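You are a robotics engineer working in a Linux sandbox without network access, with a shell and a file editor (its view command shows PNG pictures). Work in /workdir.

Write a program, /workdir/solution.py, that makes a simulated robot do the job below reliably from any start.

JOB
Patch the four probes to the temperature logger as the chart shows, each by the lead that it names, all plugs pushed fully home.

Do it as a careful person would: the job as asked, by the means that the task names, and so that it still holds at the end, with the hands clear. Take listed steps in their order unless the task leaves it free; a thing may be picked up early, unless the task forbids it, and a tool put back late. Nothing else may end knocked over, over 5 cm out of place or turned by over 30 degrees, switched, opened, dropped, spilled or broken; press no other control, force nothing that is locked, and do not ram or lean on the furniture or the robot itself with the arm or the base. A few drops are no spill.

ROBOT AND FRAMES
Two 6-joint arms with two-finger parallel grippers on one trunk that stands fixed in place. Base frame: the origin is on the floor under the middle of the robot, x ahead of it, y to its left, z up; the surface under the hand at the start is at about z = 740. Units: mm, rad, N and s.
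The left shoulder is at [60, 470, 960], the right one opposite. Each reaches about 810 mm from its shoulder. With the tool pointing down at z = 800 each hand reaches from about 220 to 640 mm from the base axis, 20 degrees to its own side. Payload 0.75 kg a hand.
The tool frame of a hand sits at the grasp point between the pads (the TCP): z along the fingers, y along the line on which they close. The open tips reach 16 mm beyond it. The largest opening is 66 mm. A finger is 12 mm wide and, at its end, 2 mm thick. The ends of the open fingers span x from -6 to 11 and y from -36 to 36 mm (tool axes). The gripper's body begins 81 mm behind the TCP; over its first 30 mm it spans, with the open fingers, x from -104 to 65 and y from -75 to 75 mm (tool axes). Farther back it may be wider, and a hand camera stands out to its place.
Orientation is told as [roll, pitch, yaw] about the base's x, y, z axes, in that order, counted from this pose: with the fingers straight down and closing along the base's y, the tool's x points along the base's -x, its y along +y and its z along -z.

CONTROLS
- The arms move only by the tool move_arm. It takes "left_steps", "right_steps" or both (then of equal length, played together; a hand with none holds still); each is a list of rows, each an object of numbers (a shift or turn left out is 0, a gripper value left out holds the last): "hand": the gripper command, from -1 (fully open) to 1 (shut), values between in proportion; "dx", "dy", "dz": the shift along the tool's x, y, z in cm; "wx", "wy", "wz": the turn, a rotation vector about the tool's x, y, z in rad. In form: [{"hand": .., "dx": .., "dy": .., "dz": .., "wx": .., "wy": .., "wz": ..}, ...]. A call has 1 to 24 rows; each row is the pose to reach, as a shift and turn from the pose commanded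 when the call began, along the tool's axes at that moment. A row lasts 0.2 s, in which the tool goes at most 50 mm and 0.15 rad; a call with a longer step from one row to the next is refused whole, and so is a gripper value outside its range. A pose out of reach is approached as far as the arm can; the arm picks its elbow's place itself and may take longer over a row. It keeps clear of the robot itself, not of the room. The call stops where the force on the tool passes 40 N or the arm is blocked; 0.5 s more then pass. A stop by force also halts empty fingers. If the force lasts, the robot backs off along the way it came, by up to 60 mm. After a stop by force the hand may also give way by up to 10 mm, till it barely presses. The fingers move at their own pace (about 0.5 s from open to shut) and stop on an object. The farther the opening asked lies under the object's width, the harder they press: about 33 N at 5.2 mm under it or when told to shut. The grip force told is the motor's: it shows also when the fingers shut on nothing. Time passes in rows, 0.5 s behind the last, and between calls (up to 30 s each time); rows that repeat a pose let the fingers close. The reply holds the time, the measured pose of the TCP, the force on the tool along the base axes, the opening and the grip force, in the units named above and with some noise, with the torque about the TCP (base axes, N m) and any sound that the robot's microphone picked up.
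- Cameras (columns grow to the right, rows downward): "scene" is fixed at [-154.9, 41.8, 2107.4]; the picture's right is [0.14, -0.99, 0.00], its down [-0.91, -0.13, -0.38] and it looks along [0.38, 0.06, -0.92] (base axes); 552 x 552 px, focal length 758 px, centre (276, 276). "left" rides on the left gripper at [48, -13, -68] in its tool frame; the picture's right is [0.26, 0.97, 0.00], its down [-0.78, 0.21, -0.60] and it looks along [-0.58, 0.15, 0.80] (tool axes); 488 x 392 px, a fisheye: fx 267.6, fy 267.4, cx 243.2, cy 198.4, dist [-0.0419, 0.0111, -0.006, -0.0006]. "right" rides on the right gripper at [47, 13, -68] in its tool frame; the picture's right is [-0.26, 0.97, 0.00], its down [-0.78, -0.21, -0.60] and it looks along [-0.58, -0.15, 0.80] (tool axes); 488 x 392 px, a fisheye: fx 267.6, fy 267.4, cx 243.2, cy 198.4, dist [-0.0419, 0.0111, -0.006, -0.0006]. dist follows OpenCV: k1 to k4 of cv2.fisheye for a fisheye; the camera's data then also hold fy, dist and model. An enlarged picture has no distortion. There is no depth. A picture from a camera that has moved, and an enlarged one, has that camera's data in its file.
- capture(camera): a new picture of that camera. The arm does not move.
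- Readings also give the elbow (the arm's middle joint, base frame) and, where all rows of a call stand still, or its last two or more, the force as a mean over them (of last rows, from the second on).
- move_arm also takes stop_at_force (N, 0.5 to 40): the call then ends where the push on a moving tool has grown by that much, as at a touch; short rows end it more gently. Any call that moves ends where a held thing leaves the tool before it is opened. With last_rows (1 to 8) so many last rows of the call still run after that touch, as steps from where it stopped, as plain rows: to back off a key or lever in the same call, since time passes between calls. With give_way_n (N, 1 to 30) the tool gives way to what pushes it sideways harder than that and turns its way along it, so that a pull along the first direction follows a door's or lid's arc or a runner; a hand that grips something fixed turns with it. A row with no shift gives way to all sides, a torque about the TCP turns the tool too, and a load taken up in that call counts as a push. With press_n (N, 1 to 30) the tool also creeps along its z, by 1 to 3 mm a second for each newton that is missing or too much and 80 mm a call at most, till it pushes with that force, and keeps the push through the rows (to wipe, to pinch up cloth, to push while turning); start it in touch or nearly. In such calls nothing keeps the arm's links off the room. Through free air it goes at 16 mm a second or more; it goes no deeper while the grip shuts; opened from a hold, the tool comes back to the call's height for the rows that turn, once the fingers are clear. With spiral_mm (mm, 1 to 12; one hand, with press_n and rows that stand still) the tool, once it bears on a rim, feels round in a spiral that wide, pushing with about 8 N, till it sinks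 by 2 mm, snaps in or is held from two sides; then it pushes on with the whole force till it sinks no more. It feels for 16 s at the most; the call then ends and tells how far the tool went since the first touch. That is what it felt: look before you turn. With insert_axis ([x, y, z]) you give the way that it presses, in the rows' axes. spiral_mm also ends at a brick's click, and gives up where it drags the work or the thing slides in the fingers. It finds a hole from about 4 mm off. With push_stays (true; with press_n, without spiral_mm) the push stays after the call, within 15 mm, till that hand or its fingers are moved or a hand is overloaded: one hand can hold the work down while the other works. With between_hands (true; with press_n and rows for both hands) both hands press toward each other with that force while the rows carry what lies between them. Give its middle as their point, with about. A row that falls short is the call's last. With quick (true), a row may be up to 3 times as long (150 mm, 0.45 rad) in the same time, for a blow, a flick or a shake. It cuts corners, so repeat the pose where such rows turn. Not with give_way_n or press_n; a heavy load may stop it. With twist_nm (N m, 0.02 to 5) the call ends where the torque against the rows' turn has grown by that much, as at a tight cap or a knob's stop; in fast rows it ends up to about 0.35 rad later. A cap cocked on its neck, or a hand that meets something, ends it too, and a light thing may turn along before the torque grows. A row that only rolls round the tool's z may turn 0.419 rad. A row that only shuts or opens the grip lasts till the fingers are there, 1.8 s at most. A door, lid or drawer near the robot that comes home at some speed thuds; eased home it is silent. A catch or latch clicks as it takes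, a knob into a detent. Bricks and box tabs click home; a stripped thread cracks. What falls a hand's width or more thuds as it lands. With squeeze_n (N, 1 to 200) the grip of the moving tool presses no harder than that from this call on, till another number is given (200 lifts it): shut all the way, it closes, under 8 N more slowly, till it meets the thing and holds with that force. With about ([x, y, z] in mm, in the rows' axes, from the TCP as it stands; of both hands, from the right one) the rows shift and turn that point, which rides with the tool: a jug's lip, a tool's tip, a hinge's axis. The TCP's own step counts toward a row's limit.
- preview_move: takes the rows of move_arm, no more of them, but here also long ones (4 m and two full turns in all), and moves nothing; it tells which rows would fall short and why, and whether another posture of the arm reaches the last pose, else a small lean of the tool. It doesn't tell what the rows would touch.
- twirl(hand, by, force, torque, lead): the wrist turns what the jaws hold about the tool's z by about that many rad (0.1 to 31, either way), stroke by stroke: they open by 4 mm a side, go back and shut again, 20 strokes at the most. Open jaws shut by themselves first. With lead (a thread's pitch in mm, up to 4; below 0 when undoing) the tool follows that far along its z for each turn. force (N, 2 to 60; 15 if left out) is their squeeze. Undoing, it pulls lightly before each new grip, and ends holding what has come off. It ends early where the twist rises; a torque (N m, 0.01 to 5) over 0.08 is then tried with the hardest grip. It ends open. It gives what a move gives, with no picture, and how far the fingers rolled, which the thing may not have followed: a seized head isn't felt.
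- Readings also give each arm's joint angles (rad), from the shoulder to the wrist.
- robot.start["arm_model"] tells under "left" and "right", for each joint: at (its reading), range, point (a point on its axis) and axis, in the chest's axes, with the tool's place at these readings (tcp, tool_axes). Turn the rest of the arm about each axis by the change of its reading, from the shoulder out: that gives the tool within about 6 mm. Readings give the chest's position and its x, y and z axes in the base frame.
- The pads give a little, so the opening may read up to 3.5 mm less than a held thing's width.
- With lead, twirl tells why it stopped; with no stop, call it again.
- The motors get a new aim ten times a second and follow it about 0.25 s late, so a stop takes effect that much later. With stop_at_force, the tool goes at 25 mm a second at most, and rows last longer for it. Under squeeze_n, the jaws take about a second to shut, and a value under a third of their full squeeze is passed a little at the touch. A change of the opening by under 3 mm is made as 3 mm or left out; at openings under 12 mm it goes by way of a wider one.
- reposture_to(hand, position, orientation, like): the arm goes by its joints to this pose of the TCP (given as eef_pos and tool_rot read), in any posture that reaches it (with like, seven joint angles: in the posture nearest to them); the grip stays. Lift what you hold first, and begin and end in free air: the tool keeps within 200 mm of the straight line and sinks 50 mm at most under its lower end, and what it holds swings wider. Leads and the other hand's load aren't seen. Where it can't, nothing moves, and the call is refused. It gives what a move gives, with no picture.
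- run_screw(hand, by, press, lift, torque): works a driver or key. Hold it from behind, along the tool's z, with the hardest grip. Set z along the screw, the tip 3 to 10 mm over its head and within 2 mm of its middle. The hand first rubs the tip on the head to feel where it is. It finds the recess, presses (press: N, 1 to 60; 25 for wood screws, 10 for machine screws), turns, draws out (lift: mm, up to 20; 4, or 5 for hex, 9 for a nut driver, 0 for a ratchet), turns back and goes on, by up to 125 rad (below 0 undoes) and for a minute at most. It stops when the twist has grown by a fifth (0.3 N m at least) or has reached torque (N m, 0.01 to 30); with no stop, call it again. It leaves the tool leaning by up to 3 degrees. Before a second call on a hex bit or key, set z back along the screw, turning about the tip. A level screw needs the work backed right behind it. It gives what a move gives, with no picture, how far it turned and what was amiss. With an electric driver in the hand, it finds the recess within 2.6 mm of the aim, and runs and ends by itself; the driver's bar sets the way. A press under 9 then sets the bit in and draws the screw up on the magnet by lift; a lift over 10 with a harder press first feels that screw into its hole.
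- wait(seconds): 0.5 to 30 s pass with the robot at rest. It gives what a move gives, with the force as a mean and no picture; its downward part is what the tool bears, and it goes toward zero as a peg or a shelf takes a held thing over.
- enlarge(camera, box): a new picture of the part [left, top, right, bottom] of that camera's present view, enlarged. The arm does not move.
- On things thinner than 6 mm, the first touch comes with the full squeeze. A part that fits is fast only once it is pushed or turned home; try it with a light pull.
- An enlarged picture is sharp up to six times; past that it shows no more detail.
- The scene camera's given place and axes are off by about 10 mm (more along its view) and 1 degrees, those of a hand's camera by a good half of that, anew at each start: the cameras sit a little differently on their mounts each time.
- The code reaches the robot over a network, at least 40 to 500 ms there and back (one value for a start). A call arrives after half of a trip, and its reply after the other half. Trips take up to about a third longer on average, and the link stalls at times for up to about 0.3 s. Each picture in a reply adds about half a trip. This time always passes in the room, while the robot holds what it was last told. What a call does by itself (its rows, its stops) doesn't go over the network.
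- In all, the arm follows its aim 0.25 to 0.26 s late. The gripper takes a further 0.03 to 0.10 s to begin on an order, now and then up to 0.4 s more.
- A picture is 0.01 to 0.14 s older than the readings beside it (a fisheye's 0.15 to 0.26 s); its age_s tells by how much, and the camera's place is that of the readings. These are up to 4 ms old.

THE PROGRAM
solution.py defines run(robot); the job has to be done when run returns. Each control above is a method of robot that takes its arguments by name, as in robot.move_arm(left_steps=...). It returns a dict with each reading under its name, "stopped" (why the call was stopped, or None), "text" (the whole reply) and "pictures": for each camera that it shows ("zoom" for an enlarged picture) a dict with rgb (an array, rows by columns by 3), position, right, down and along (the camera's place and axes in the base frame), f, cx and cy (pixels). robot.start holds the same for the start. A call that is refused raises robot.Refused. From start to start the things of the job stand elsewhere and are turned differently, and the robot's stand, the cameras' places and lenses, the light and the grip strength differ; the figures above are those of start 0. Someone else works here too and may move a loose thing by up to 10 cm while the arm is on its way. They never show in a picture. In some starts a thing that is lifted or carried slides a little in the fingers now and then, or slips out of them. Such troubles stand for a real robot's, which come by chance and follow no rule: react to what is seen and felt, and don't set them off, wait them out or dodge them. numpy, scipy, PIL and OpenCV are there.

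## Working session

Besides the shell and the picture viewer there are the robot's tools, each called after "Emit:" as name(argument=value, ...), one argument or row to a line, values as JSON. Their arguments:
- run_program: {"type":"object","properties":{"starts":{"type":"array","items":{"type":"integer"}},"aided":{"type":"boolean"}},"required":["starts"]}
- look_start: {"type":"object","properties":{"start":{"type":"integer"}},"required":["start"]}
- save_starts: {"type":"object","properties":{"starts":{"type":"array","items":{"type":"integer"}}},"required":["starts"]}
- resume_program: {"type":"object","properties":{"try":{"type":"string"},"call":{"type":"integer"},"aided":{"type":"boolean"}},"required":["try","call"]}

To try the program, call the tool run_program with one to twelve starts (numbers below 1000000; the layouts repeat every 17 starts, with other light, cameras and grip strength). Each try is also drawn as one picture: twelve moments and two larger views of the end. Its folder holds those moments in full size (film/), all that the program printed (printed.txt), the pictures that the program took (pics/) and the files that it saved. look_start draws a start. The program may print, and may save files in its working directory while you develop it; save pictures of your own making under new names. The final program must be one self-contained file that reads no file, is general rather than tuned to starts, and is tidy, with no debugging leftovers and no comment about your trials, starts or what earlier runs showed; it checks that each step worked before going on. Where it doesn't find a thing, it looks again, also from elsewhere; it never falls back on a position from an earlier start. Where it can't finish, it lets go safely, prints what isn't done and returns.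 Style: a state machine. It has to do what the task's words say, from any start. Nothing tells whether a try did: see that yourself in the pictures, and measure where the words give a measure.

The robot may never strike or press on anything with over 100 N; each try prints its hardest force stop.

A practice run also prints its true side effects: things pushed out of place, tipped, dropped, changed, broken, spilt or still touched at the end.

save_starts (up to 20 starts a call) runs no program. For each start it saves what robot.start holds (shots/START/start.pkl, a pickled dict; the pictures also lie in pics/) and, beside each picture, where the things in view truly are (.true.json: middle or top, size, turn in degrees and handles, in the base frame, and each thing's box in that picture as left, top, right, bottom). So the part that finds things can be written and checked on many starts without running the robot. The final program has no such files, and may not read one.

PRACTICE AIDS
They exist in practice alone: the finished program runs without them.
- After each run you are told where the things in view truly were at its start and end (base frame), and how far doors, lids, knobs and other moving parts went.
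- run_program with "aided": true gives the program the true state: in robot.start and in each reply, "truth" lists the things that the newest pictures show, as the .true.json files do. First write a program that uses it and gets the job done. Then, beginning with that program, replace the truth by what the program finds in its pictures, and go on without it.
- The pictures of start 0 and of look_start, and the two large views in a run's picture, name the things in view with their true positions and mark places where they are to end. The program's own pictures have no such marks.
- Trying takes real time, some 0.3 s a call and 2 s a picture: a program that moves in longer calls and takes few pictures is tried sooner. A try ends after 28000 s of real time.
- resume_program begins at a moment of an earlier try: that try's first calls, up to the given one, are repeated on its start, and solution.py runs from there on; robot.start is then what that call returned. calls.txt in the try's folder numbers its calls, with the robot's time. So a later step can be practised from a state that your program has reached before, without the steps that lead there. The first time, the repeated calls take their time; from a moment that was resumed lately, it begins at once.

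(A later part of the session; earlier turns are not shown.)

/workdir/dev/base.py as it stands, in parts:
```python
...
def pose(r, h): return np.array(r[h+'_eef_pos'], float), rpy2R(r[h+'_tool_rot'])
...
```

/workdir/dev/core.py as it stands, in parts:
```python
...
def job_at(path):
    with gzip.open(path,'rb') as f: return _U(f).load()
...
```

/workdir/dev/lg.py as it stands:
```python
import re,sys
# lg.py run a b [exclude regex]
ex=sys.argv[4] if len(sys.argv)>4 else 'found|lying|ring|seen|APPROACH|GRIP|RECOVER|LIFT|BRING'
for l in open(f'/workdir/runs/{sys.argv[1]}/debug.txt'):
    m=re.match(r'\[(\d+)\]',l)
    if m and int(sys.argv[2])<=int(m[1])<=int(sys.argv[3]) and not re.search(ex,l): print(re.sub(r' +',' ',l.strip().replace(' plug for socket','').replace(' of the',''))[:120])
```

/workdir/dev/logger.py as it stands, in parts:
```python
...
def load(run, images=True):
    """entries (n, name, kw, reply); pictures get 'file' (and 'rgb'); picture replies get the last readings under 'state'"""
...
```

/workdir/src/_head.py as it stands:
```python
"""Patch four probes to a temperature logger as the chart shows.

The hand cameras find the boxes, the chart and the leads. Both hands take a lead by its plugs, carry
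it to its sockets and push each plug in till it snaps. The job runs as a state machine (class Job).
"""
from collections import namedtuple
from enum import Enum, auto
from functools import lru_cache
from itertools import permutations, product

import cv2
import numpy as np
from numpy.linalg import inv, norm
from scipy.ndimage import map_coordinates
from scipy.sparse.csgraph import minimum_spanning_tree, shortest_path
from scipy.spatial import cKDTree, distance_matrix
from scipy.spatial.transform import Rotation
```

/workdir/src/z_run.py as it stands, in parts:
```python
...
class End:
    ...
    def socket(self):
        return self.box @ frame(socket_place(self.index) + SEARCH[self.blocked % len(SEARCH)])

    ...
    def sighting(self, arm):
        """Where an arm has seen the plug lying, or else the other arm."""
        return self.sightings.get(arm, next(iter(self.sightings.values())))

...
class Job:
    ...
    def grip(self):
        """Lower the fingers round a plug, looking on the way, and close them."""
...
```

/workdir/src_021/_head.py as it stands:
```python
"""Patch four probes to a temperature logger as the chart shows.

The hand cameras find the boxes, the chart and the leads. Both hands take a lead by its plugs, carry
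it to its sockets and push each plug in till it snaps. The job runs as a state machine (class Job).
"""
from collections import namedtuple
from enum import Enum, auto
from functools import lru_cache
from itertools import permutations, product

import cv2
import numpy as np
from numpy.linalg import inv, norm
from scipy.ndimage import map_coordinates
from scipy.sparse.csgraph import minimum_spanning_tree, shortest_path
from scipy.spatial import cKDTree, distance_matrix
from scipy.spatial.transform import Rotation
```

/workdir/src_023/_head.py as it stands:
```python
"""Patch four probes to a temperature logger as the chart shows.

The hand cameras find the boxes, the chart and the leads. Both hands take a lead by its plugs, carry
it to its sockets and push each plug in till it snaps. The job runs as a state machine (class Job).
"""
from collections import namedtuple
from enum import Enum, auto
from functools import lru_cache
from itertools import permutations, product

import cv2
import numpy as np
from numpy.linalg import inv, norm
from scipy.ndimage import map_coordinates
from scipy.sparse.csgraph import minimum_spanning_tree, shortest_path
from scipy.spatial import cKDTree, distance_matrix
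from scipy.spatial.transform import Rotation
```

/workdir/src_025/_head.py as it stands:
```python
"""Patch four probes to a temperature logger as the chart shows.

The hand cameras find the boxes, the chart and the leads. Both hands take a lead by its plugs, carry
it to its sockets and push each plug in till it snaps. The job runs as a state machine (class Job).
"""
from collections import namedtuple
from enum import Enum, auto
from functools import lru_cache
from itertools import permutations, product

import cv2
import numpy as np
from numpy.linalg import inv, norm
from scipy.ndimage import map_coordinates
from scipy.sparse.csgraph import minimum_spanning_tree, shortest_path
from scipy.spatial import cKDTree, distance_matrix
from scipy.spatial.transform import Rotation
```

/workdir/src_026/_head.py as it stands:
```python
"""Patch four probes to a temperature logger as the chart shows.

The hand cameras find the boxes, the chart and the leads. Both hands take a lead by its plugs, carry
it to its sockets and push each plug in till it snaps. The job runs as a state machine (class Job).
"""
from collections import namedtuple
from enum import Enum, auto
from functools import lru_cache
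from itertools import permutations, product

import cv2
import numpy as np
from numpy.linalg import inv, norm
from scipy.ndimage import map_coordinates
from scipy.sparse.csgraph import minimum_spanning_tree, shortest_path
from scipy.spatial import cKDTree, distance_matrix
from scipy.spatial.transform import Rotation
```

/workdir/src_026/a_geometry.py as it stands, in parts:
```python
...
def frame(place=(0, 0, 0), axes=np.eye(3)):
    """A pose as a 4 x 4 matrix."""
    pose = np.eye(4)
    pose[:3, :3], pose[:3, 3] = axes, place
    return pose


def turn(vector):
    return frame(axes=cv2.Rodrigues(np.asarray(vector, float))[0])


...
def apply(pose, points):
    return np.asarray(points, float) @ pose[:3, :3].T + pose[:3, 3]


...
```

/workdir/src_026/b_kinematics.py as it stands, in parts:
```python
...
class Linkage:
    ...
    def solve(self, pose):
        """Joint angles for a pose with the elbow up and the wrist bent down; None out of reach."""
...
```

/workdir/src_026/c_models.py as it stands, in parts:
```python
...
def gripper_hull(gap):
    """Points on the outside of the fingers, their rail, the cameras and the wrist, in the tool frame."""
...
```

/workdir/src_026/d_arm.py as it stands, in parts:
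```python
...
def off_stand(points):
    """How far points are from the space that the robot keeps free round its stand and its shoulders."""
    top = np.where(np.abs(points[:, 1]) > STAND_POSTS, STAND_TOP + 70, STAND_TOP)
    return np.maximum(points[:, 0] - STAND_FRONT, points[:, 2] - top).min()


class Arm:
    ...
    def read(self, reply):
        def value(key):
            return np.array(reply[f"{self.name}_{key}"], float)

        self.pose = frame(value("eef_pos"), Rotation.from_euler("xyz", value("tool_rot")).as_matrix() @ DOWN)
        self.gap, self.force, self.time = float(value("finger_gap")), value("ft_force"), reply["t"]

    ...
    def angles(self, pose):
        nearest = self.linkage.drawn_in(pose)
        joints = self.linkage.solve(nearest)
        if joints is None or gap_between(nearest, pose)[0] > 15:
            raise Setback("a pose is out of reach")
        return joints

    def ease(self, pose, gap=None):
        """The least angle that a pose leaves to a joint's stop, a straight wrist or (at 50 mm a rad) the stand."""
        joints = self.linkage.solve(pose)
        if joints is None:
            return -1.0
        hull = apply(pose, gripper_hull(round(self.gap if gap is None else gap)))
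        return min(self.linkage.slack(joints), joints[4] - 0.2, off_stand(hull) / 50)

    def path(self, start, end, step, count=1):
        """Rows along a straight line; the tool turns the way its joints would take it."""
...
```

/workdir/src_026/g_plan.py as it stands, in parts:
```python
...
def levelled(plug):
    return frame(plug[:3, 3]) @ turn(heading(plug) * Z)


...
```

View /workdir/dev/o.png

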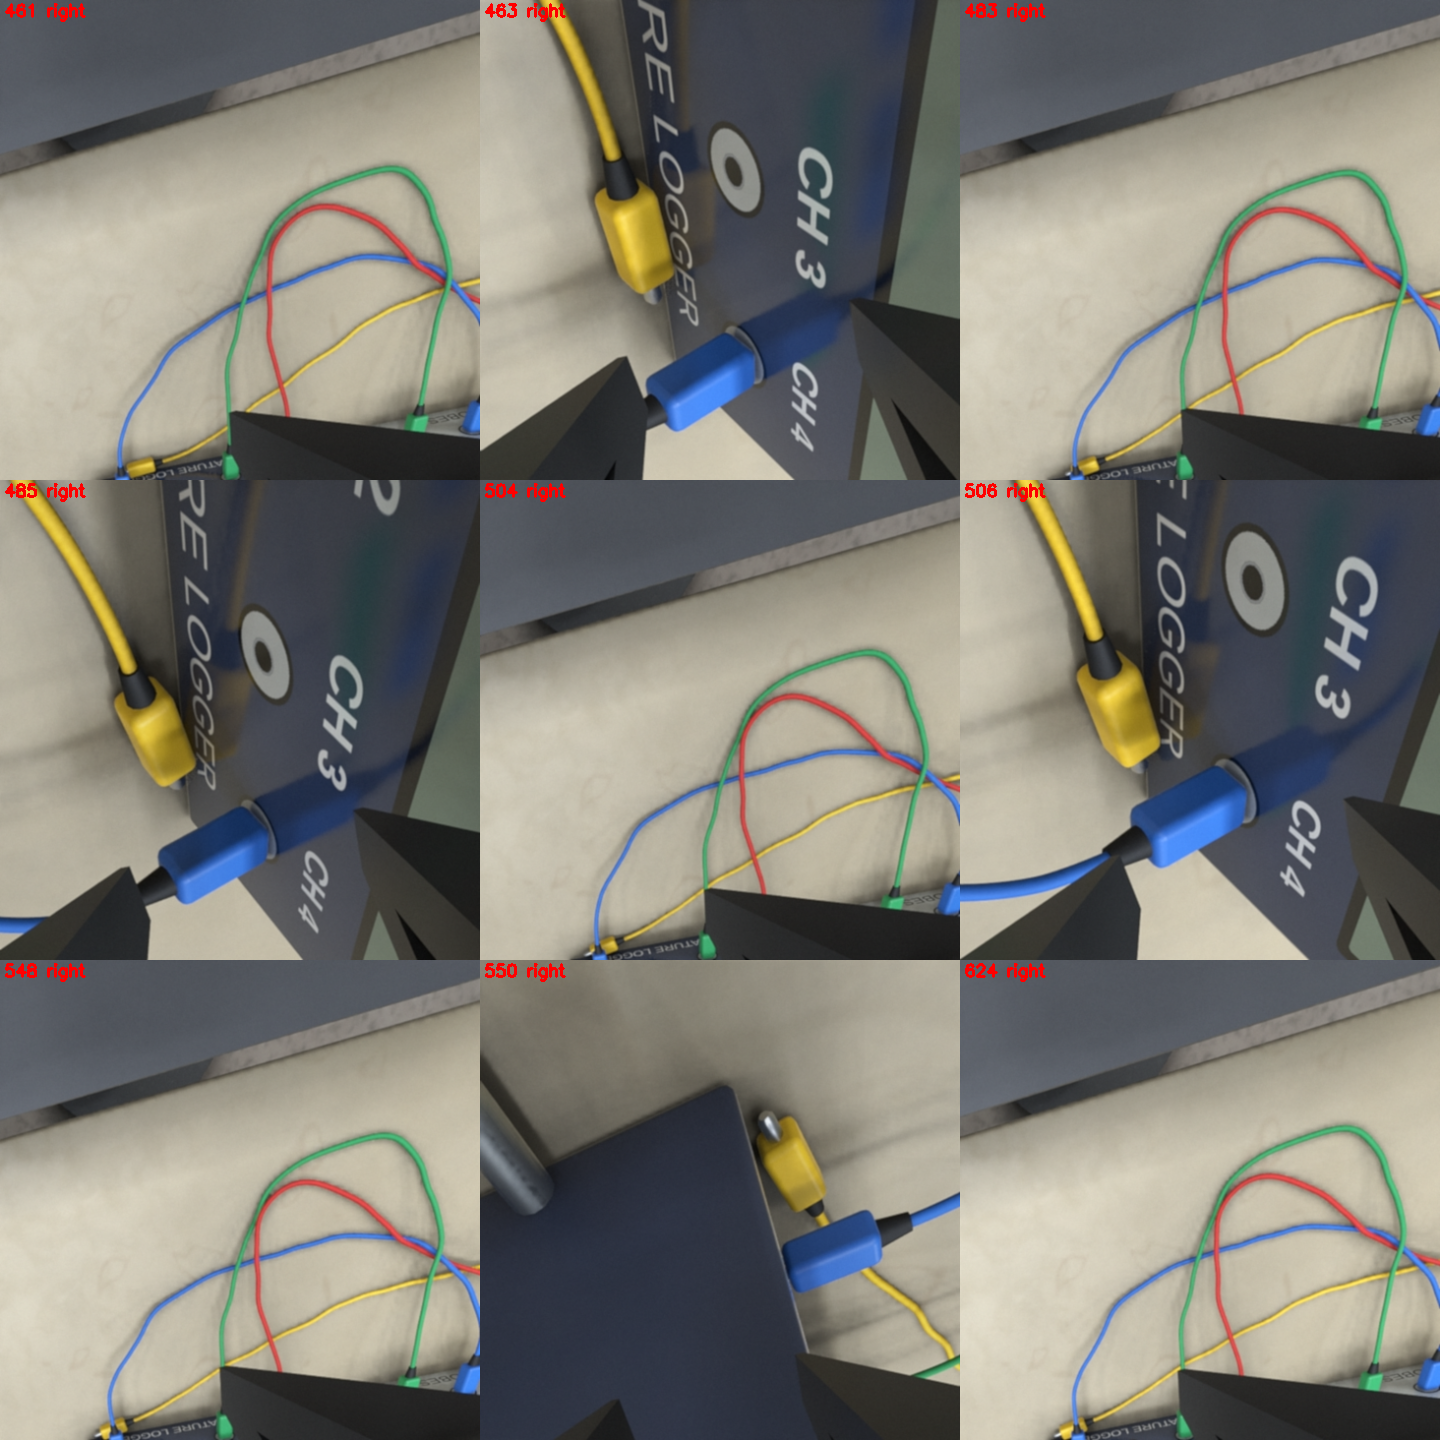

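```bash
cd /workdir && cat > dev/t42.py <<'E'
import sys; sys.path.insert(0,'dev')
from core import *
import json,re
rows=[]
for d in sorted(glob.glob('runs/02[567]_start*')):
    k=int(d.split('start')[1])%17
    tr=json.load(open(glob.glob(f'shots/{k}/pics/*scene*.true.json')[0]))['things']
    fs=sorted(glob.glob(d+'/states/*_approach.pkl'),key=lambda s:int(s.split('/')[-1].split('_')[0]))
    job=job_at(fs[0]); out=[]
    for arm in job.arms:
        ends=[e for e in job.ends if e.arm is arm and e.side==arm.side]
        sh=np.mean([(e.box-arm.boxes[e.pale].pose)[:3,3] for e in ends],0)
        errs=[]
        for e in job.ends:
            if arm in e.sightings and e.side==arm.side:
                P=[np.array(t['centre']) for t in tr if t['name']==e.colour+' plug']
                p=e.sightings[arm][:3,3]
                q=min(P,key=lambda q:norm(q-p)) if P else None
                if q is not None and norm(q-p)<70: errs.append(p-q)
        out.append(f"{arm.name[0]} face ins {np.mean([e.socket[0,3] for e in ends]):.0f} z {np.mean([e.socket[2,3] for e in ends]):.0f} look-ins {-sh.round()} perch-true {np.median(errs,0).round() if errs else None}")
    print(d[5:],k,' | '.join(out))
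E
python3 dev/t42.py
```

```text
025_start1001 15 l face ins 486 z 789 look-ins [ 6. 11.  4.] perch-true [25. 12. 11.] | r face ins 485 z 786 look-ins [-0.  3. -0.] perch-true [ 2. -2.  4.]
025_start1002 16 l face ins 482 z 788 look-ins [6. 4. 4.] perch-true [19. -5. 10.] | r face ins 482 z 790 look-ins [6. 0. 5.] perch-true [18. 13. 12.]
025_start1003 0 l face ins 489 z 785 look-ins [-0.  7.  3.] perch-true [-4. 13.  6.] | r face ins 480 z 793 look-ins [13.  5.  9.] perch-true [24. 12. 20.]
025_start1004 1 l face ins 428 z 783 look-ins [  6. -17.   8.] perch-true [-12. -18.   9.] | r face ins 438 z 785 look-ins [ 1. -5.  2.] perch-true [ 2. -6.  5.]
025_start1005 2 l face ins 485 z 790 look-ins [10.  6.  7.] perch-true [23. 13. 15.] | r face ins 485 z 786 look-ins [-3.  2. -1.] perch-true [-5.  3.  4.]
025_start1006 3 l face ins 484 z 786 look-ins [-3. -7. -1.] perch-true [ -2. -21.   4.] | r face ins 486 z 783 look-ins [-9. -0. -3.] perch-true [-15.  -1.  -2.]
025_start1007 4 l face ins 492 z 785 look-ins [ 4. 12.  1.] perch-true [ 7. 35.  4.] | r face ins 485 z 782 look-ins [-10.   4.  -5.] perch-true [-15.   5.  -5.]
025_start1008 5 l face ins 487 z 788 look-ins [9. 8. 7.] perch-true [21. 21. 13.] | r face ins 483 z 791 look-ins [13.  1.  9.] perch-true [28. -2. 18.]
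025_start1009 6 l face ins 536 z 783 look-ins [-9. -1. -5.] perch-true [ -8. -11.  -4.] | r face ins 537 z 787 look-ins [ 7. -8.  5.] perch-true [ 14. -18.   9.]
025_start1010 7 l face ins 540 z 784 look-ins [ 8. 15.  8.] perch-true [-3. 31. 10.] | r face ins 534 z 788 look-ins [ 7. -0.  7.] perch-true [11. -3. 14.]
025_start1011 8 l face ins 438 z 784 look-ins [ 0. -4.  0.] perch-true [-3. 14.  3.] | r face ins 436 z 783 look-ins [-4. -7.  1.] perch-true [-7.  8.  2.]
025_start1012 9 l face ins 535 z 787 look-ins [ 3. -0.  5.] perch-true [11.  2.  9.] | r face ins 538 z 783 look-ins [-3. -7.  1.] perch-true [ -8. -12.   2.]
026_start1013 10 l face ins 487 z 782 look-ins [-7. -3. -4.] perch-true [-13.   2.  -4.] | r face ins 486 z 786 look-ins [2. 2. 2.] perch-true [ 6. -2.  5.]
026_start1014 11 l face ins 434 z 785 look-ins [-3. -5. -1.] perch-true [-4. -6.  2.] | r face ins 433 z 788 look-ins [3. 2. 2.] perch-true [ 6. 12.  8.]
026_start1015 12 l face ins 533 z 789 look-ins [ 4. -4.  6.] perch-true [ 9. -6. 13.] | r face ins 537 z 785 look-ins [ 5. -3.  4.] perch-true [  8. -11.   8.]
026_start1016 13 l face ins 585 z 786 look-ins [ 0. -2.  0.] perch-true [ 4. -2.  4.] | r face ins 585 z 786 look-ins [ 15. -11.  12.] perch-true [ 20. -16.  14.]
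026_start1017 14 l face ins 486 z 786 look-ins [2. 1. 1.] perch-true [5. 7. 5.] | r face ins 487 z 788 look-ins [ 8. -7.  8.] perch-true [15. -7. 14.]
026_start1018 15 l face ins 486 z 791 look-ins [8. 9. 5.] perch-true [29.  8. 14.] | r face ins 485 z 786 look-ins [-0.  3. -0.] perch-true [ 2. -2.  3.]
026_start1019 16 l face ins 483 z 787 look-ins [5. 5. 5.] perch-true [21. -4. 10.] | r face ins 482 z 790 look-ins [ 7. -0.  4.] perch-true [19. 12. 13.]
026_start1020 0 l face ins 488 z 786 look-ins [1. 6. 3.] perch-true [-3.  9.  7.] | r face ins 480 z 792 look-ins [12.  6.  8.] perch-true [20. 14. 19.]
026_start1021 1 l face ins 427 z 783 look-ins [  5. -19.   8.] perch-true [-14. -21.  10.] | r face ins 438 z 785 look-ins [ 1. -5.  1.] perch-true [ 5. -8.  4.]
026_start1033 13 l face ins 585 z 786 look-ins [-1. -1. -1.] perch-true [ 2. -0.  2.] | r face ins 585 z 788 look-ins [ 15. -12.  11.] perch-true [ 19. -18.  14.]
026_start1038 1 l face ins 427 z 783 look-ins [  4. -18.   8.] perch-true [-16. -20.   9.] | r face ins 438 z 784 look-ins [-0. -6.  2.] perch-true [  1. -12.   4.]
026_start1055 1 l face ins 427 z 783 look-ins [  6. -17.   8.] perch-true [-11. -18.   9.] | r face ins 438 z 785 look-ins [-0. -5.  2.] perch-true [ 2. -8.  4.]
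027_start1022 2 l face ins 485 z 791 look-ins [11.  6.  7.] perch-true [25. 11. 16.] | r face ins 484 z 785 look-ins [-4.  3. -1.] perch-true [-8.  6.  2.]
027_start1023 3 l face ins 483 z 786 look-ins [-7. -8. -1.] perch-true [ -8. -25.   2.] | r face ins 486 z 782 look-ins [-10.  -1.  -4.] perch-true [-18.  -2.  -4.]
027_start1024 4 l face ins 492 z 785 look-ins [ 4. 10.  1.] perch-true [ 7. 30.  5.] | r face ins 485 z 782 look-ins [-10.   5.  -5.] perch-true [-15.   8.  -5.]
027_start1025 5 l face ins 486 z 789 look-ins [10.  6.  8.] perch-true [21. 14. 15.] | r face ins 483 z 792 look-ins [13.  1.  9.] perch-true [29. -2. 18.]
027_start1026 6 l face ins 536 z 784 look-ins [-8. -3. -5.] perch-true [ -7. -14.  -3.] | r face ins 537 z 787 look-ins [ 5. -7.  4.] perch-true [ 12. -15.   7.]
027_start1027 7 l face ins 540 z 783 look-ins [ 6. 15.  6.] perch-true [-7. 29.  8.] | r face ins 535 z 788 look-ins [8. 1. 8.] perch-true [13. -2. 14.]
027_start1028 8 l face ins 438 z 785 look-ins [-0. -5.  1.] perch-true [-3. 12.  3.] | r face ins 436 z 783 look-ins [-2. -8.  1.] perch-true [-2.  3.  1.]
027_start1029 9 l face ins 535 z 788 look-ins [ 4. -0.  5.] perch-true [14.  0. 12.] | r face ins 538 z 783 look-ins [-4. -5.  1.] perch-true [ -8. -10.   2.]
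027_start1031 11 l face ins 434 z 784 look-ins [-4. -6. -1.] perch-true [-8. -7.  1.] | r face ins 432 z 788 look-ins [3. 2. 2.] perch-true [ 5. 12.  9.]
027_start1032 12 l face ins 533 z 789 look-ins [ 5. -3.  6.] perch-true [10. -4. 13.] | r face ins 537 z 786 look-ins [ 3. -3.  4.] perch-true [  6. -12.   8.]
027_start1036 16 l face ins 483 z 787 look-ins [4. 2. 4.] perch-true [ 19. -12.   9.] | r face ins 482 z 791 look-ins [7. 2. 5.] perch-true [18. 16. 14.]
027_start1037 0 l face ins 489 z 784 look-ins [-1.  7.  3.] perch-true [-7. 13.  5.] | r face ins 480 z 793 look-ins [10.  7.  9.] perch-true [19. 17. 20.]
```

```bash
cd /workdir && cat src/a_geometry.py src/b_kinematics.py; ls runs/027_start1025/states | sort -n | tr '\n' ' '
```

```text
# --------------------------------------------------------------------------- geometry

X, Y, Z = np.eye(3)
GREY = np.ones(3) / 3


def unit(v):
    v = np.asarray(v, float)
    return v / np.maximum(norm(v, axis=-1, keepdims=True), 1e-9)


def frame(place=(0, 0, 0), axes=np.eye(3)):
    """A pose as a 4 x 4 matrix."""
    pose = np.eye(4)
    pose[:3, :3], pose[:3, 3] = axes, place
    return pose


def turn(vector):
    return frame(axes=cv2.Rodrigues(np.asarray(vector, float))[0])


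def rotvec(pose):
    return Rotation.from_matrix(pose[:3, :3]).as_rotvec()


def nudge(six):
    """The pose that turns by six[:3] and shifts by six[3:]."""
    return frame(six[3:]) @ turn(six[:3])


def apply(pose, points):
    return np.asarray(points, float) @ pose[:3, :3].T + pose[:3, 3]


def gap_between(a, b):
    """Distance and angle between two poses."""
    return norm(a[:3, 3] - b[:3, 3]), norm(rotvec(inv(a) @ b))


def raised(pose, height):
    return frame(height * Z) @ pose


def heading(pose):
    return np.arctan2(pose[1, 0], pose[0, 0])


def wrapped(angle, about=0.0):
    """The same angle, within half a turn of another."""
    return (angle - about + np.pi) % (2 * np.pi) - np.pi + about


def grid(*ranges):
    return np.stack(np.meshgrid(*ranges, indexing="ij"), -1).reshape(-1, len(ranges))


# --------------------------------------------------------------------------- pictures

class View:
    """A picture and the pose of its camera; fix corrects that pose in the camera's own axes."""

    def __init__(self, picture, fix=np.eye(4)):
        axes = np.stack([picture[key] for key in ("right", "down", "along")], 1)
        self.pose = frame(picture["position"], Rotation.from_matrix(axes).as_matrix()) @ fix
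        self.focal = np.array([picture["f"], picture.get("fy", picture["f"])])
        self.centre = np.array([picture["cx"], picture["cy"]]) - 0.5
        self.dist = picture.get("dist") if picture.get("model") == "fisheye" else None
        self.rgb = np.asarray(picture.get("rgb", np.zeros((1, 1, 3))), np.float32)

    @property
    def eye(self):
        return self.pose[:3, 3]

    def project(self, points):
        local = (np.asarray(points, float) - self.eye) @ self.pose[:3, :3]
        if self.dist is None:
            flat = local[..., :2] / np.maximum(local[..., 2:], 1e-3)
        else:
            radius = np.maximum(norm(local[..., :2], axis=-1, keepdims=True), 1e-9)
            angle = np.minimum(np.arctan2(radius, local[..., 2:]), 1.5)
            bent = angle * (1 + sum(k * angle ** (2 * i + 2) for i, k in enumerate(self.dist)))
            flat = local[..., :2] * bent / radius
        return flat * self.focal + self.centre

    def rays(self, pixels):
        """Directions through pixels of an enlarged (undistorted) picture."""
        flat = (np.asarray(pixels, float) - self.centre) / self.focal
        return unit(np.concatenate([flat, np.ones_like(flat[..., :1])], -1)) @ self.pose[:3, :3].T

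    def holds(self, pixels, margin=1.0):
        size = np.array(self.rgb.shape[1::-1]) - 1
        return np.all((pixels >= margin) & (pixels <= size - margin), -1)


def sample(image, pixels):
    """Bilinear values of a colour image."""
    where = [pixels[..., 1], pixels[..., 0]]
    return np.stack([map_coordinates(image[..., k], where, order=1, mode="nearest") for k in range(3)], -1)


def smooth(image, sigma):
    return cv2.GaussianBlur(np.ascontiguousarray(image, np.float32), (0, 0), sigma)


# An outline is an array of samples, each a point, a tangent, the way in which the picture rises
# across the edge, and the mix of red, green and blue that rises.

def edge(start, end, count, towards, mix=GREY):
    points = start + np.linspace(0, 1, count)[:, None] * (end - start)
    return np.stack(np.broadcast_arrays(points, unit(end - start), towards, mix), 1)


def ring(centre, radius, outward, count, mix=GREY):
    """A circle about the x axis; the picture rises outward (1) or inward (-1)."""
    angles = np.arange(count) * 2 * np.pi / count
    spokes = np.outer(np.cos(angles), Y) + np.outer(np.sin(angles), Z)
    return np.stack(np.broadcast_arrays(centre + radius * spokes, np.cross(X, spokes), outward * spokes, mix), 1)


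def project_outline(view, pose, outline):
    """Pixels of an outline, and there the unit normals that point to its brighter side."""
    points, tangents, towards = outline[:, 0], outline[:, 1], outline[:, 2]
    pixels, ahead, beside = view.project(apply(pose, [points, points + 0.1 * tangents, points + 0.1 * towards]))
    normals = unit((ahead - pixels)[:, ::-1] * [1, -1])
    return pixels, normals * np.sign(np.sum(normals * (beside - pixels), 1))[:, None]


def find_edges(image, pixels, normals, mixes, reach):
    """Along each normal, the offset to the best rising edge and its steepness."""
    steps = np.arange(-np.ceil(reach) - 1.5, np.ceil(reach) + 1.6, 0.5)
    profile = np.sum(sample(image, pixels[:, None] + steps[:, None] * normals[:, None]) * mixes[:, None], -1)
    slope, steps = profile[:, 2:] - profile[:, :-2], steps[1:-1]
    inner = slope[:, 1:-1]
    peak = (inner >= slope[:, :-2]) & (inner >= slope[:, 2:])
    best = np.argmax(np.where(peak, inner, 0) * np.exp(-0.5 * (steps[1:-1] / reach) ** 2), 1)
    rows = np.arange(len(best))
    before, at, after = (slope[rows, best + k] for k in range(3))
    shift = np.clip(0.5 * (before - after) / np.minimum(before - 2 * at + after, -1e-6), -1, 1)
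    return steps[best + 1] + 0.5 * shift, np.where(peak[rows, best], at, 0)


Fit = namedtuple("Fit", "pose found")


def fit_outline(view, image, outline_at, guess, pivot, spread, reaches, start=None):
    """Move a model till its outline lies on the image's edges.

    The pose may differ from guess by about spread (turns, then shifts, in the pivot's axes).
    Returns the pose, and which outline samples met an edge.
    """
    spread = np.asarray(spread, float)
    relative = inv(pivot) @ guess
    offset = np.eye(4) if start is None else inv(pivot) @ start @ inv(relative)
    six = np.r_[rotvec(offset), offset[:3, 3]]
    steps = np.diag([1e-4] * 3 + [1e-2] * 3)
    for reach in reaches:
        pose = pivot @ nudge(six) @ relative
        outline = outline_at(pose)
        if len(outline) < 8:
            return Fit(pose, np.zeros(1, bool))
        pixels, normals = project_outline(view, pose, outline)
        offsets, steepness = find_edges(image, pixels, normals, outline[:, 3], reach)
        steepness *= view.holds(pixels, 3)
        usable = steepness > max(0.25 * np.percentile(steepness, 85), 1.0)
        targets = np.sum(pixels * normals, 1) + offsets

        def misses(value):
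            moved = apply(pivot @ nudge(value) @ relative, outline[:, 0])
            return np.sum(view.project(moved) * normals, 1) - targets

        for scale in (reach, reach / 2, reach / 3, reach / 3):
            miss = misses(six)
            slopes = np.stack([(misses(six + step) - miss) / step.sum() for step in steps], 1)
            weights = usable / (1 + (miss / scale) ** 2) ** 2 / (0.8 + 0.4 * reach) ** 2
            normal = slopes.T @ (slopes * weights[:, None]) + np.diag(spread ** -2.0)
            six = six - np.linalg.solve(normal, slopes.T @ (weights * miss) + six / spread ** 2)
    return Fit(pivot @ nudge(six) @ relative, usable & (np.abs(misses(six)) < 1.0))


def best_shift(view, image, outline, pose, shifts, width):
    """Of some shifts in the base frame, the one that lays the outline on the best edges: score and pose."""
    _, normals = project_outline(view, pose, outline)
    pixels = view.project(apply(pose, outline[:, 0]) + shifts[:, None])
    soft = smooth(image, 0.6 * width)
    rise = sample(soft, pixels + width * normals) - sample(soft, pixels - width * normals)
    rise = np.sum(rise * outline[:, 3], -1)
    scores = np.mean(np.sign(rise) * np.sqrt(np.abs(rise)) * view.holds(pixels), 1)
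    return scores.max(), frame(shifts[np.argmax(scores)]) @ pose
# --------------------------------------------------------------------------- kinematics

DOWN = np.diag([-1.0, 1.0, -1.0])       # the tool's axes with the fingers straight down
MOVING = [0, 1, 3, 4, 5, 6]             # the third of the seven joint readings is a dummy


class Linkage:
    """Forward and inverse kinematics of one arm, from the model that the robot gives."""

    def __init__(self, model, chest):
        self.rest = np.array(model["at"])[MOVING]
        self.limits = np.array(model["range"])[MOVING]
        self.points = apply(chest, model["point"])[MOVING]
        self.axes = unit(np.array(model["axis"])[MOVING] @ chest[:3, :3].T)
        self.tool = chest @ frame(model["tcp"], Rotation.from_matrix(np.transpose(model["tool_axes"])).as_matrix())

    def forward(self, joints):
        """The tool's pose, and how it turns and shifts with each joint."""
        chain, points, axes = np.eye(4), [], []
        for point, axis, change in zip(self.points, self.axes, joints - self.rest):
            points.append(apply(chain, point))
            axes.append(chain[:3, :3] @ axis)
            link = turn(axis * change)
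            link[:3, 3] = point - link[:3, :3] @ point
            chain = chain @ link
        pose = chain @ self.tool
        return pose, np.vstack([np.transpose(axes), np.cross(axes, pose[:3, 3] - points).T])

    def drawn_in(self, pose):
        """A pose, drawn toward the shoulder if the arm would have to stretch quite straight for it."""
        shoulder, elbow, wrist = self.points[[1, 2, 4]]
        reach = apply(pose @ inv(self.tool), wrist) - shoulder
        excess = norm(reach) - norm(elbow - shoulder) - norm(wrist - elbow) + 1.1
        return frame(-max(excess, 0) * unit(reach)) @ pose

    def solve(self, pose):
        """Joint angles for a pose with the elbow up and the wrist bent down; None out of reach."""
        shoulder, elbow, wrist = self.points[[1, 2, 4]]
        upper, fore = norm(elbow - shoulder), norm(wrist - elbow)
        reach = apply(pose @ inv(self.tool), wrist) - shoulder
        span = norm(reach)
        if not abs(upper - fore) + 1 < span < upper + fore - 1:
            return None

        def bearing(v):
            return np.arctan2(v[1], v[0])

        def dip(v):
            return np.arctan2(norm(v[:2]), v[2])

        def opposite(a, b, c):
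            return np.arccos((a * a + b * b - c * c) / (2 * a * b))

        joints = self.rest.copy()
        joints[0] += self.axes[0, 2] * (bearing(reach) - bearing(wrist - shoulder))
        for sign, v in ((1, reach), (-1, wrist - shoulder)):
            joints[1] += sign * (dip(v) - opposite(upper, norm(v), fore))
            joints[2] -= sign * opposite(upper, fore, norm(v))
        joints[3:] = 0
        straight, slopes = self.forward(joints)
        roll, bend = slopes[:3, 3], slopes[:3, 4]
        basis = np.stack([np.cross(bend, roll), bend, roll], 1)
        rest = basis.T @ pose[:3, :3] @ straight[:3, :3].T @ basis
        joints[3:] = (np.arctan2(rest[1, 2], rest[0, 2]), np.arccos(np.clip(rest[2, 2], -1, 1)),
                      np.arctan2(rest[2, 1], -rest[2, 0]) * np.sign(slopes[:3, 5] @ roll))
        return joints

    def slack(self, joints):
        """The least angle that any joint has left to the end of its range."""
        return min(np.min(joints - self.limits[:, 0]), np.min(self.limits[:, 1] - joints))
0_calibrate.pkl 3_find_boxes.pkl 19_read_chart.pkl 23_measure_sockets.pkl 41_survey.pkl 46_approach.pkl 50_grip.pkl 58_approach.pkl 62_grip.pkl 70_lift.pkl 71_bring.pkl 74_align.pkl 84_push.pkl 91_release.pkl 94_bring.pkl 96_align.pkl 106_push.pkl 117_release.pkl 120_bring.pkl 120_survey.pkl 125_approach.pkl 132_grip.pkl 141_recover.pkl 144_bring.pkl 144_lift.pkl 144_survey.pkl 149_approach.pkl 156_grip.pkl 161_recover.pkl 164_bring.pkl 164_lift.pkl 164_survey.pkl 169_approach.pkl 176_grip.pkl 183_recover.pkl 186_bring.pkl 186_lift.pkl 186_survey.pkl 191_approach.pkl 195_grip.pkl 203_approach.pkl 207_grip.pkl 217_lift.pkl 218_bring.pkl 221_align.pkl 231_push.pkl 238_release.pkl 241_bring.pkl 243_align.pkl 253_push.pkl 261_release.pkl 264_bring.pkl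 264_survey.pkl 269_approach.pkl 273_grip.pkl 283_approach.pkl 287_grip.pkl 295_lift.pkl 296_bring.pkl 299_align.pkl 307_push.pkl 315_release.pkl 318_bring.pkl 320_align.pkl 328_push.pkl 336_release.pkl 339_bring.pkl 339_survey.pkl 344_approach.pkl 348_grip.pkl 356_approach.pkl 363_grip.pkl 372_recover.pkl 378_approach.pkl 382_grip.pkl 391_recover.pkl 397_approach.pkl 404_grip.pkl 411_recover.pkl 417_approach.pkl 421_grip.pkl 430_recover.pkl 433_lift.pkl 434_bring.pkl 436_align.pkl 446_push.pkl 453_release.pkl 456_bring.pkl 456_survey.pkl 461_approach.pkl 465_grip.pkl 475_recover.pkl 478_bring.pkl 478_lift.pkl 478_survey.pkl 483_approach.pkl 487_grip.pkl 496_recover.pkl 499_bring.pkl 499_lift.pkl 499_survey.pkl 504_approach.pkl 508_grip.pkl 517_recover.pkl 520_bring.pkl 520_lift.pkl 520_survey.pkl 525_approach.pkl 529_grip.pkl 540_recover.pkl 543_bring.pkl 543_lift.pkl 543_survey.pkl 548_approach.pkl 556_grip.pkl 561_recover.pkl 567_bring.pkl 567_lift.pkl 567_survey.pkl 572_approach.pkl 580_grip.pkl 587_recover.pkl 593_bring.pkl 593_lift.pkl 593_survey.pkl 598_approach.pkl 606_grip.pkl 613_recover.pkl 619_bring.pkl 619_lift.pkl 619_survey.pkl 624_drag.pkl 639_survey.pkl 644_approach.pkl 648_grip.pkl 658_lift.pkl 659_bring.pkl 660_lay_down.pkl 665_bring.pkl 665_inspect.pkl 665_lift.pkl 665_survey.pkl 681_finish.pkl 
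```

```bash
cd /workdir && python3 - <<'E'
import sys; sys.path.insert(0,'dev')
from core import *
job=job_at('runs/027_start1025/states/496_recover.pkl'); arm=job.right
print(arm.linkage.limits)
print('aim',arm.aim[:3,3],'pose',arm.pose[:3,3],arm.angles(arm.aim),arm.ease(arm.aim))
job=job_at('runs/027_start1025/states/487_grip.pkl'); arm=job.right; end=job.end
plug=end.sighting(arm); tool=levelled(plug)@end.grip.tool
for dx in (0,-20,-40,-60,-80):
    for un in (0,0.2,0.4):
        p=frame([dx,0,3])@levelled(plug)@turn(-un*X)@end.grip.tool
        print(dx,un,arm.linkage.solve(p),round(arm.ease(p,5),3), round(off_stand(apply(p,gripper_hull(5))),0))
E
python3 dev/lg.py 027_start1025 624 665 'found|ring'
```

```text
[[-3.054  3.054]
 [-1.815  1.222]
 [ 0.035  3.107]
 [-3.054  3.054]
 [-1.833  2.199]
 [-3.054  3.054]]
aim [ 444.22  -103.524  754.063] pose [ 451.5 -100.   761.2] [ 0.99   0.822  1.545 -1.025  0.783  2.994] 0.06050675458152943
0 0 [ 0.946  0.817  1.503 -1.016  0.756  2.915] 0.139 128.0
0 0.2 [ 0.901  0.84   1.359 -0.669  0.853  2.521] 0.382 157.0
0 0.4 [ 0.855  0.907  1.161 -0.418  1.048  2.229] 0.315 184.0
-20 0 [ 0.981  0.789  1.564 -1.035  0.76   2.975] 0.08 108.0
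-20 0.2 [ 0.932  0.806  1.43  -0.688  0.84   2.578] 0.416 137.0
-20 0.4 [ 0.884  0.864  1.249 -0.428  1.018  2.277] 0.358 164.0
-40 0 [ 1.017  0.764  1.619 -1.05   0.767  3.031] 0.023 88.0
-40 0.2 [ 0.966  0.774  1.495 -0.705  0.83   2.634] 0.42 117.0
-40 0.4 [ 0.914  0.825  1.328 -0.438  0.992  2.324] 0.397 144.0
-60 0 [ 1.055  0.742  1.67  -1.06   0.775  3.084] -0.03 68.0
-60 0.2 [ 1.001  0.746  1.554 -0.719  0.824  2.689] 0.365 97.0
-60 0.4 [ 0.946  0.79   1.399 -0.446  0.97   2.372] 0.432 124.0
-80 0 [ 1.095  0.721  1.715 -1.065  0.786  3.134] -0.079 49.0
-80 0.2 [ 1.037  0.721  1.608 -0.73   0.82   2.743] 0.312 78.0
-80 0.4 [ 0.979  0.758  1.465 -0.453  0.952  2.419] 0.463 104.0
[624] seen [('y', -1, array([ 499., -156., 765.]))]
[624] ranks [('y', 1, 0, 0, 0, 0)]
[624] DRAG the yellow 3 logger
[628] down 6 [-0.6 0.1 4.7] [ 0.2 -0.4 0.8]
[629] down 4 [-0.7 0.5 3.1] [ 2.5 -2.7 1.9]
[630] down 2 [0.3 1.5 1.4] [ 2.1 -0.9 1.1]
[631] down 0 [0.2 1.6 1.2] [ 1. -0.4 1.8]
[632] down -2 [-0.6 0.8 -3. ] [ 1.8 -1.4 5.3]
[633] down -4 [-0.6 0.8 -3. ] [ 4. -5.1 6.5]
[634] down -6 [-0.5 0.8 -3.1] [ 2.3 -3.2 10.1]
[635] cord gap 2.8
[639] SURVEY the yellow 3 logger
[644] seen [('y', -1, array([465., -73., 765.]))]
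[644] ranks [('y', 1, 0, 0, 0, 0)]
[644] APPROACH None
[647] lying [440.5 -57.3 751.2] [ 3.1 -2.7 -58.6]
[647] grip [-2.3 -0.9 2. ] [ 14.3 28.6 -22.9] 25.83 11.27 58.24
[648] GRIP the yellow 3 logger
[649] lying [434.2 -55.7 748.9] [ 1.7 -2.6 -58.6]
[652] lying [433.5 -56.4 748.4] [ 1.3 -3.1 -59.1]
[652] off [ -1.1 0.1 -16.7]
[653] pre [ 0.5 0.3 -3.3] [-7. -9.2 5.8]
[655] at [ 0.8 1.1 -2.2] [-7.6 -7.7 8.6]
[656] gap 14.6
[658] held [-2. -1.3 22.6] [-0.2 -2.5 16.7] -0.22 14.6
[658] LIFT the yellow 3 logger
[658] room 85
[659] BRING the yellow 3 logger
[660] held [-1. -0.8 22.9] [ 0.6 -3.1 18.5] -0.1 12.9
[660] LAY_DOWN the yellow 3 logger
[662] laid [ 396.3 -152.5 752.8] [-5.5 -6.6 2.5]
[665] LIFT None
[665] room 85
[665] BRING None
[665] SURVEY None
[665] INSPECT None
```

```bash
cd /workdir && python3 - <<'E'
import glob,re,numpy as np
rows=[]
for d in sorted(glob.glob('runs/02[4567]_start*')):
    L=open(d+'/debug.txt').read().split('\n'); cur=None
    for l in L:
        m=re.match(r'\[(\d+)\] (\w+)(.*)',l)
        if not m: continue
        nums=[float(x) for x in re.findall(r'-?\d+\.?\d*',m[3])]
        if m[2]=='grip': g=nums
        if m[2]=='GRIP': cur=dict(d=d[5:],n=m[1],off=[],g=g,res='?',at=None); rows.append(cur)
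        if cur is None: continue
        if m[2]=='off': cur['off'].append(nums[2]+(18,16,14.5)[len(cur['off'])])
        if m[2] in('at',): cur['at']=nums
        if m[2]=='gap' : cur['res']=m[3].strip()
        if m[2]=='SETBACK': cur['res']+=' '+m[3][:30]; cur=None
        elif m[2] in('LIFT','APPROACH','LAY_DOWN'): cur=None
a=np.array([r['off'][0] for r in rows if r['off']]); print(len(a),np.percentile(a,[0,1,2,5,25,50,75,95,100]))
for r in rows:
    if r['off'] and (min(r['off'])<-5 or (r['at'] and r['at'][2]<-9) or 'stopped' in r['res']): print(r['d'],r['n'],np.round(r['off'],1),r['at'],'roll',r['g'][4],'cost',r['g'][7],'cl',r['g'][8],r['res'])
E
```

```text
426 [-14.9    -8.025  -5.7    -3.6    -0.4     0.7     1.8     3.975   6.6  ]
025_start1001 633 [-2.1] [0.8, -1.4, -10.8, 1.4, 5.9, 17.5] roll 0.0 cost 6.72 cl 178.25 12.8
025_start1002 322 [-3.8] [2.0, 2.4, -17.7, -0.5, 3.2, 24.3] roll 0.0 cost 3.23 cl 117.09 13.0
025_start1003 178 [-5.1  1. ] [1.2, -1.0, -3.0, 0.9, 3.6, 9.2] roll 0.0 cost 0.0 cl 135.34 12.9
025_start1004 325 [-3.6] None roll -17.2 cost 58.76 cl 10.0 ?  a move was stopped (stopped i
025_start1004 346 [-8.8 -8.5 -9.6] None roll -5.7 cost 54.15 cl 9.19 ?  a move was stopped (stopped i
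025_start1004 371 [-9.  -7.9 -8.3] None roll -5.7 cost 65.28 cl 9.42 ?  a move was stopped (stopped i
025_start1005 353 [-0.7] [1.1, 2.3, -13.6, -1.4, 3.9, 19.8] roll 0.0 cost 4.46 cl 128.83 9.2  the fingers did not close on 
025_start1009 138 [-5.4] [-0.5, 1.8, -1.6, -1.2, -0.6, 4.9] roll 5.7 cost 0.42 cl 102.47 12.9
026_start1013 138 [-5.6] [1.1, 1.2, -7.1, -1.7, 4.1, 16.5] roll 0.0 cost 1.08 cl 122.8 12.9
026_start1020 173 [0.7] None roll 28.6 cost 10.62 cl 42.55 ?  a move was stopped (stopped i
026_start1033 241 [-0.7] [2.7, -1.9, -11.3, -1.2, -5.2, 19.5] roll 0.0 cost 0.3 cl 112.27 13.3  the red cord lies over the gr
026_start1055 332 [2.  1.5] [-0.0, -5.4, -11.9, -2.4, -1.6, 23.3] roll 0.0 cost 16.9 cl 83.15 12.6
027_start1025 132 [-14.9 -15.4 -17.6] None roll 28.6 cost 20.13 cl 34.51 ?  a move was stopped (stopped i
027_start1025 156 [-6.8] None roll 28.6 cost 21.62 cl 34.44 ?  a move was stopped (stopped i
027_start1025 176 [-14.3 -16.6] None roll 28.6 cost 23.44 cl 35.04 ?  a move was stopped (stopped i
027_start1025 363 [-6.6] [9.3, 2.4, -23.6, -24.9, -19.5, 21.0] roll 28.6 cost 24.83 cl 34.02 3.9  the fingers did not close on 
027_start1025 382 [-5.8 -7.4 -8.6] None roll 28.6 cost 43.3 cl 21.82 ?  a move was stopped (stopped i
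027_start1025 404 [-8.2 -7. ] None roll 28.6 cost 22.37 cl 34.11 ?  a move was stopped (stopped i
027_start1025 421 [-5.  -7.2 -8.7] None roll 28.6 cost 42.3 cl 22.42 ?  a move was stopped (stopped i
027_start1025 556 [-4.4] None roll -34.4 cost 24.23 cl 32.49 ?  a move was stopped (stopped i
027_start1025 580 [-1.2  0. ] None roll -34.4 cost 25.29 cl 32.82 ?  a move was stopped (stopped i
027_start1025 606 [2. 0.] None roll -34.4 cost 28.82 cl 32.8 ?  a move was stopped (stopped i
027_start1032 282 [1.9] [1.3, -2.3, -14.8, -3.1, -4.2, 26.0] roll 0.0 cost 18.31 cl 127.4 12.7
027_start1037 50 [-7.5  4.9  2.4] [1.7, -0.9, -2.3, -11.5, 2.5, 10.9] roll -22.9 cost 26.47 cl 7.11 5.5  the blue plug for socket 3 of
027_start1037 175 [ 0.4 -0.4] None roll 28.6 cost 10.71 cl 44.97 ?  a move was stopped (stopped i
```

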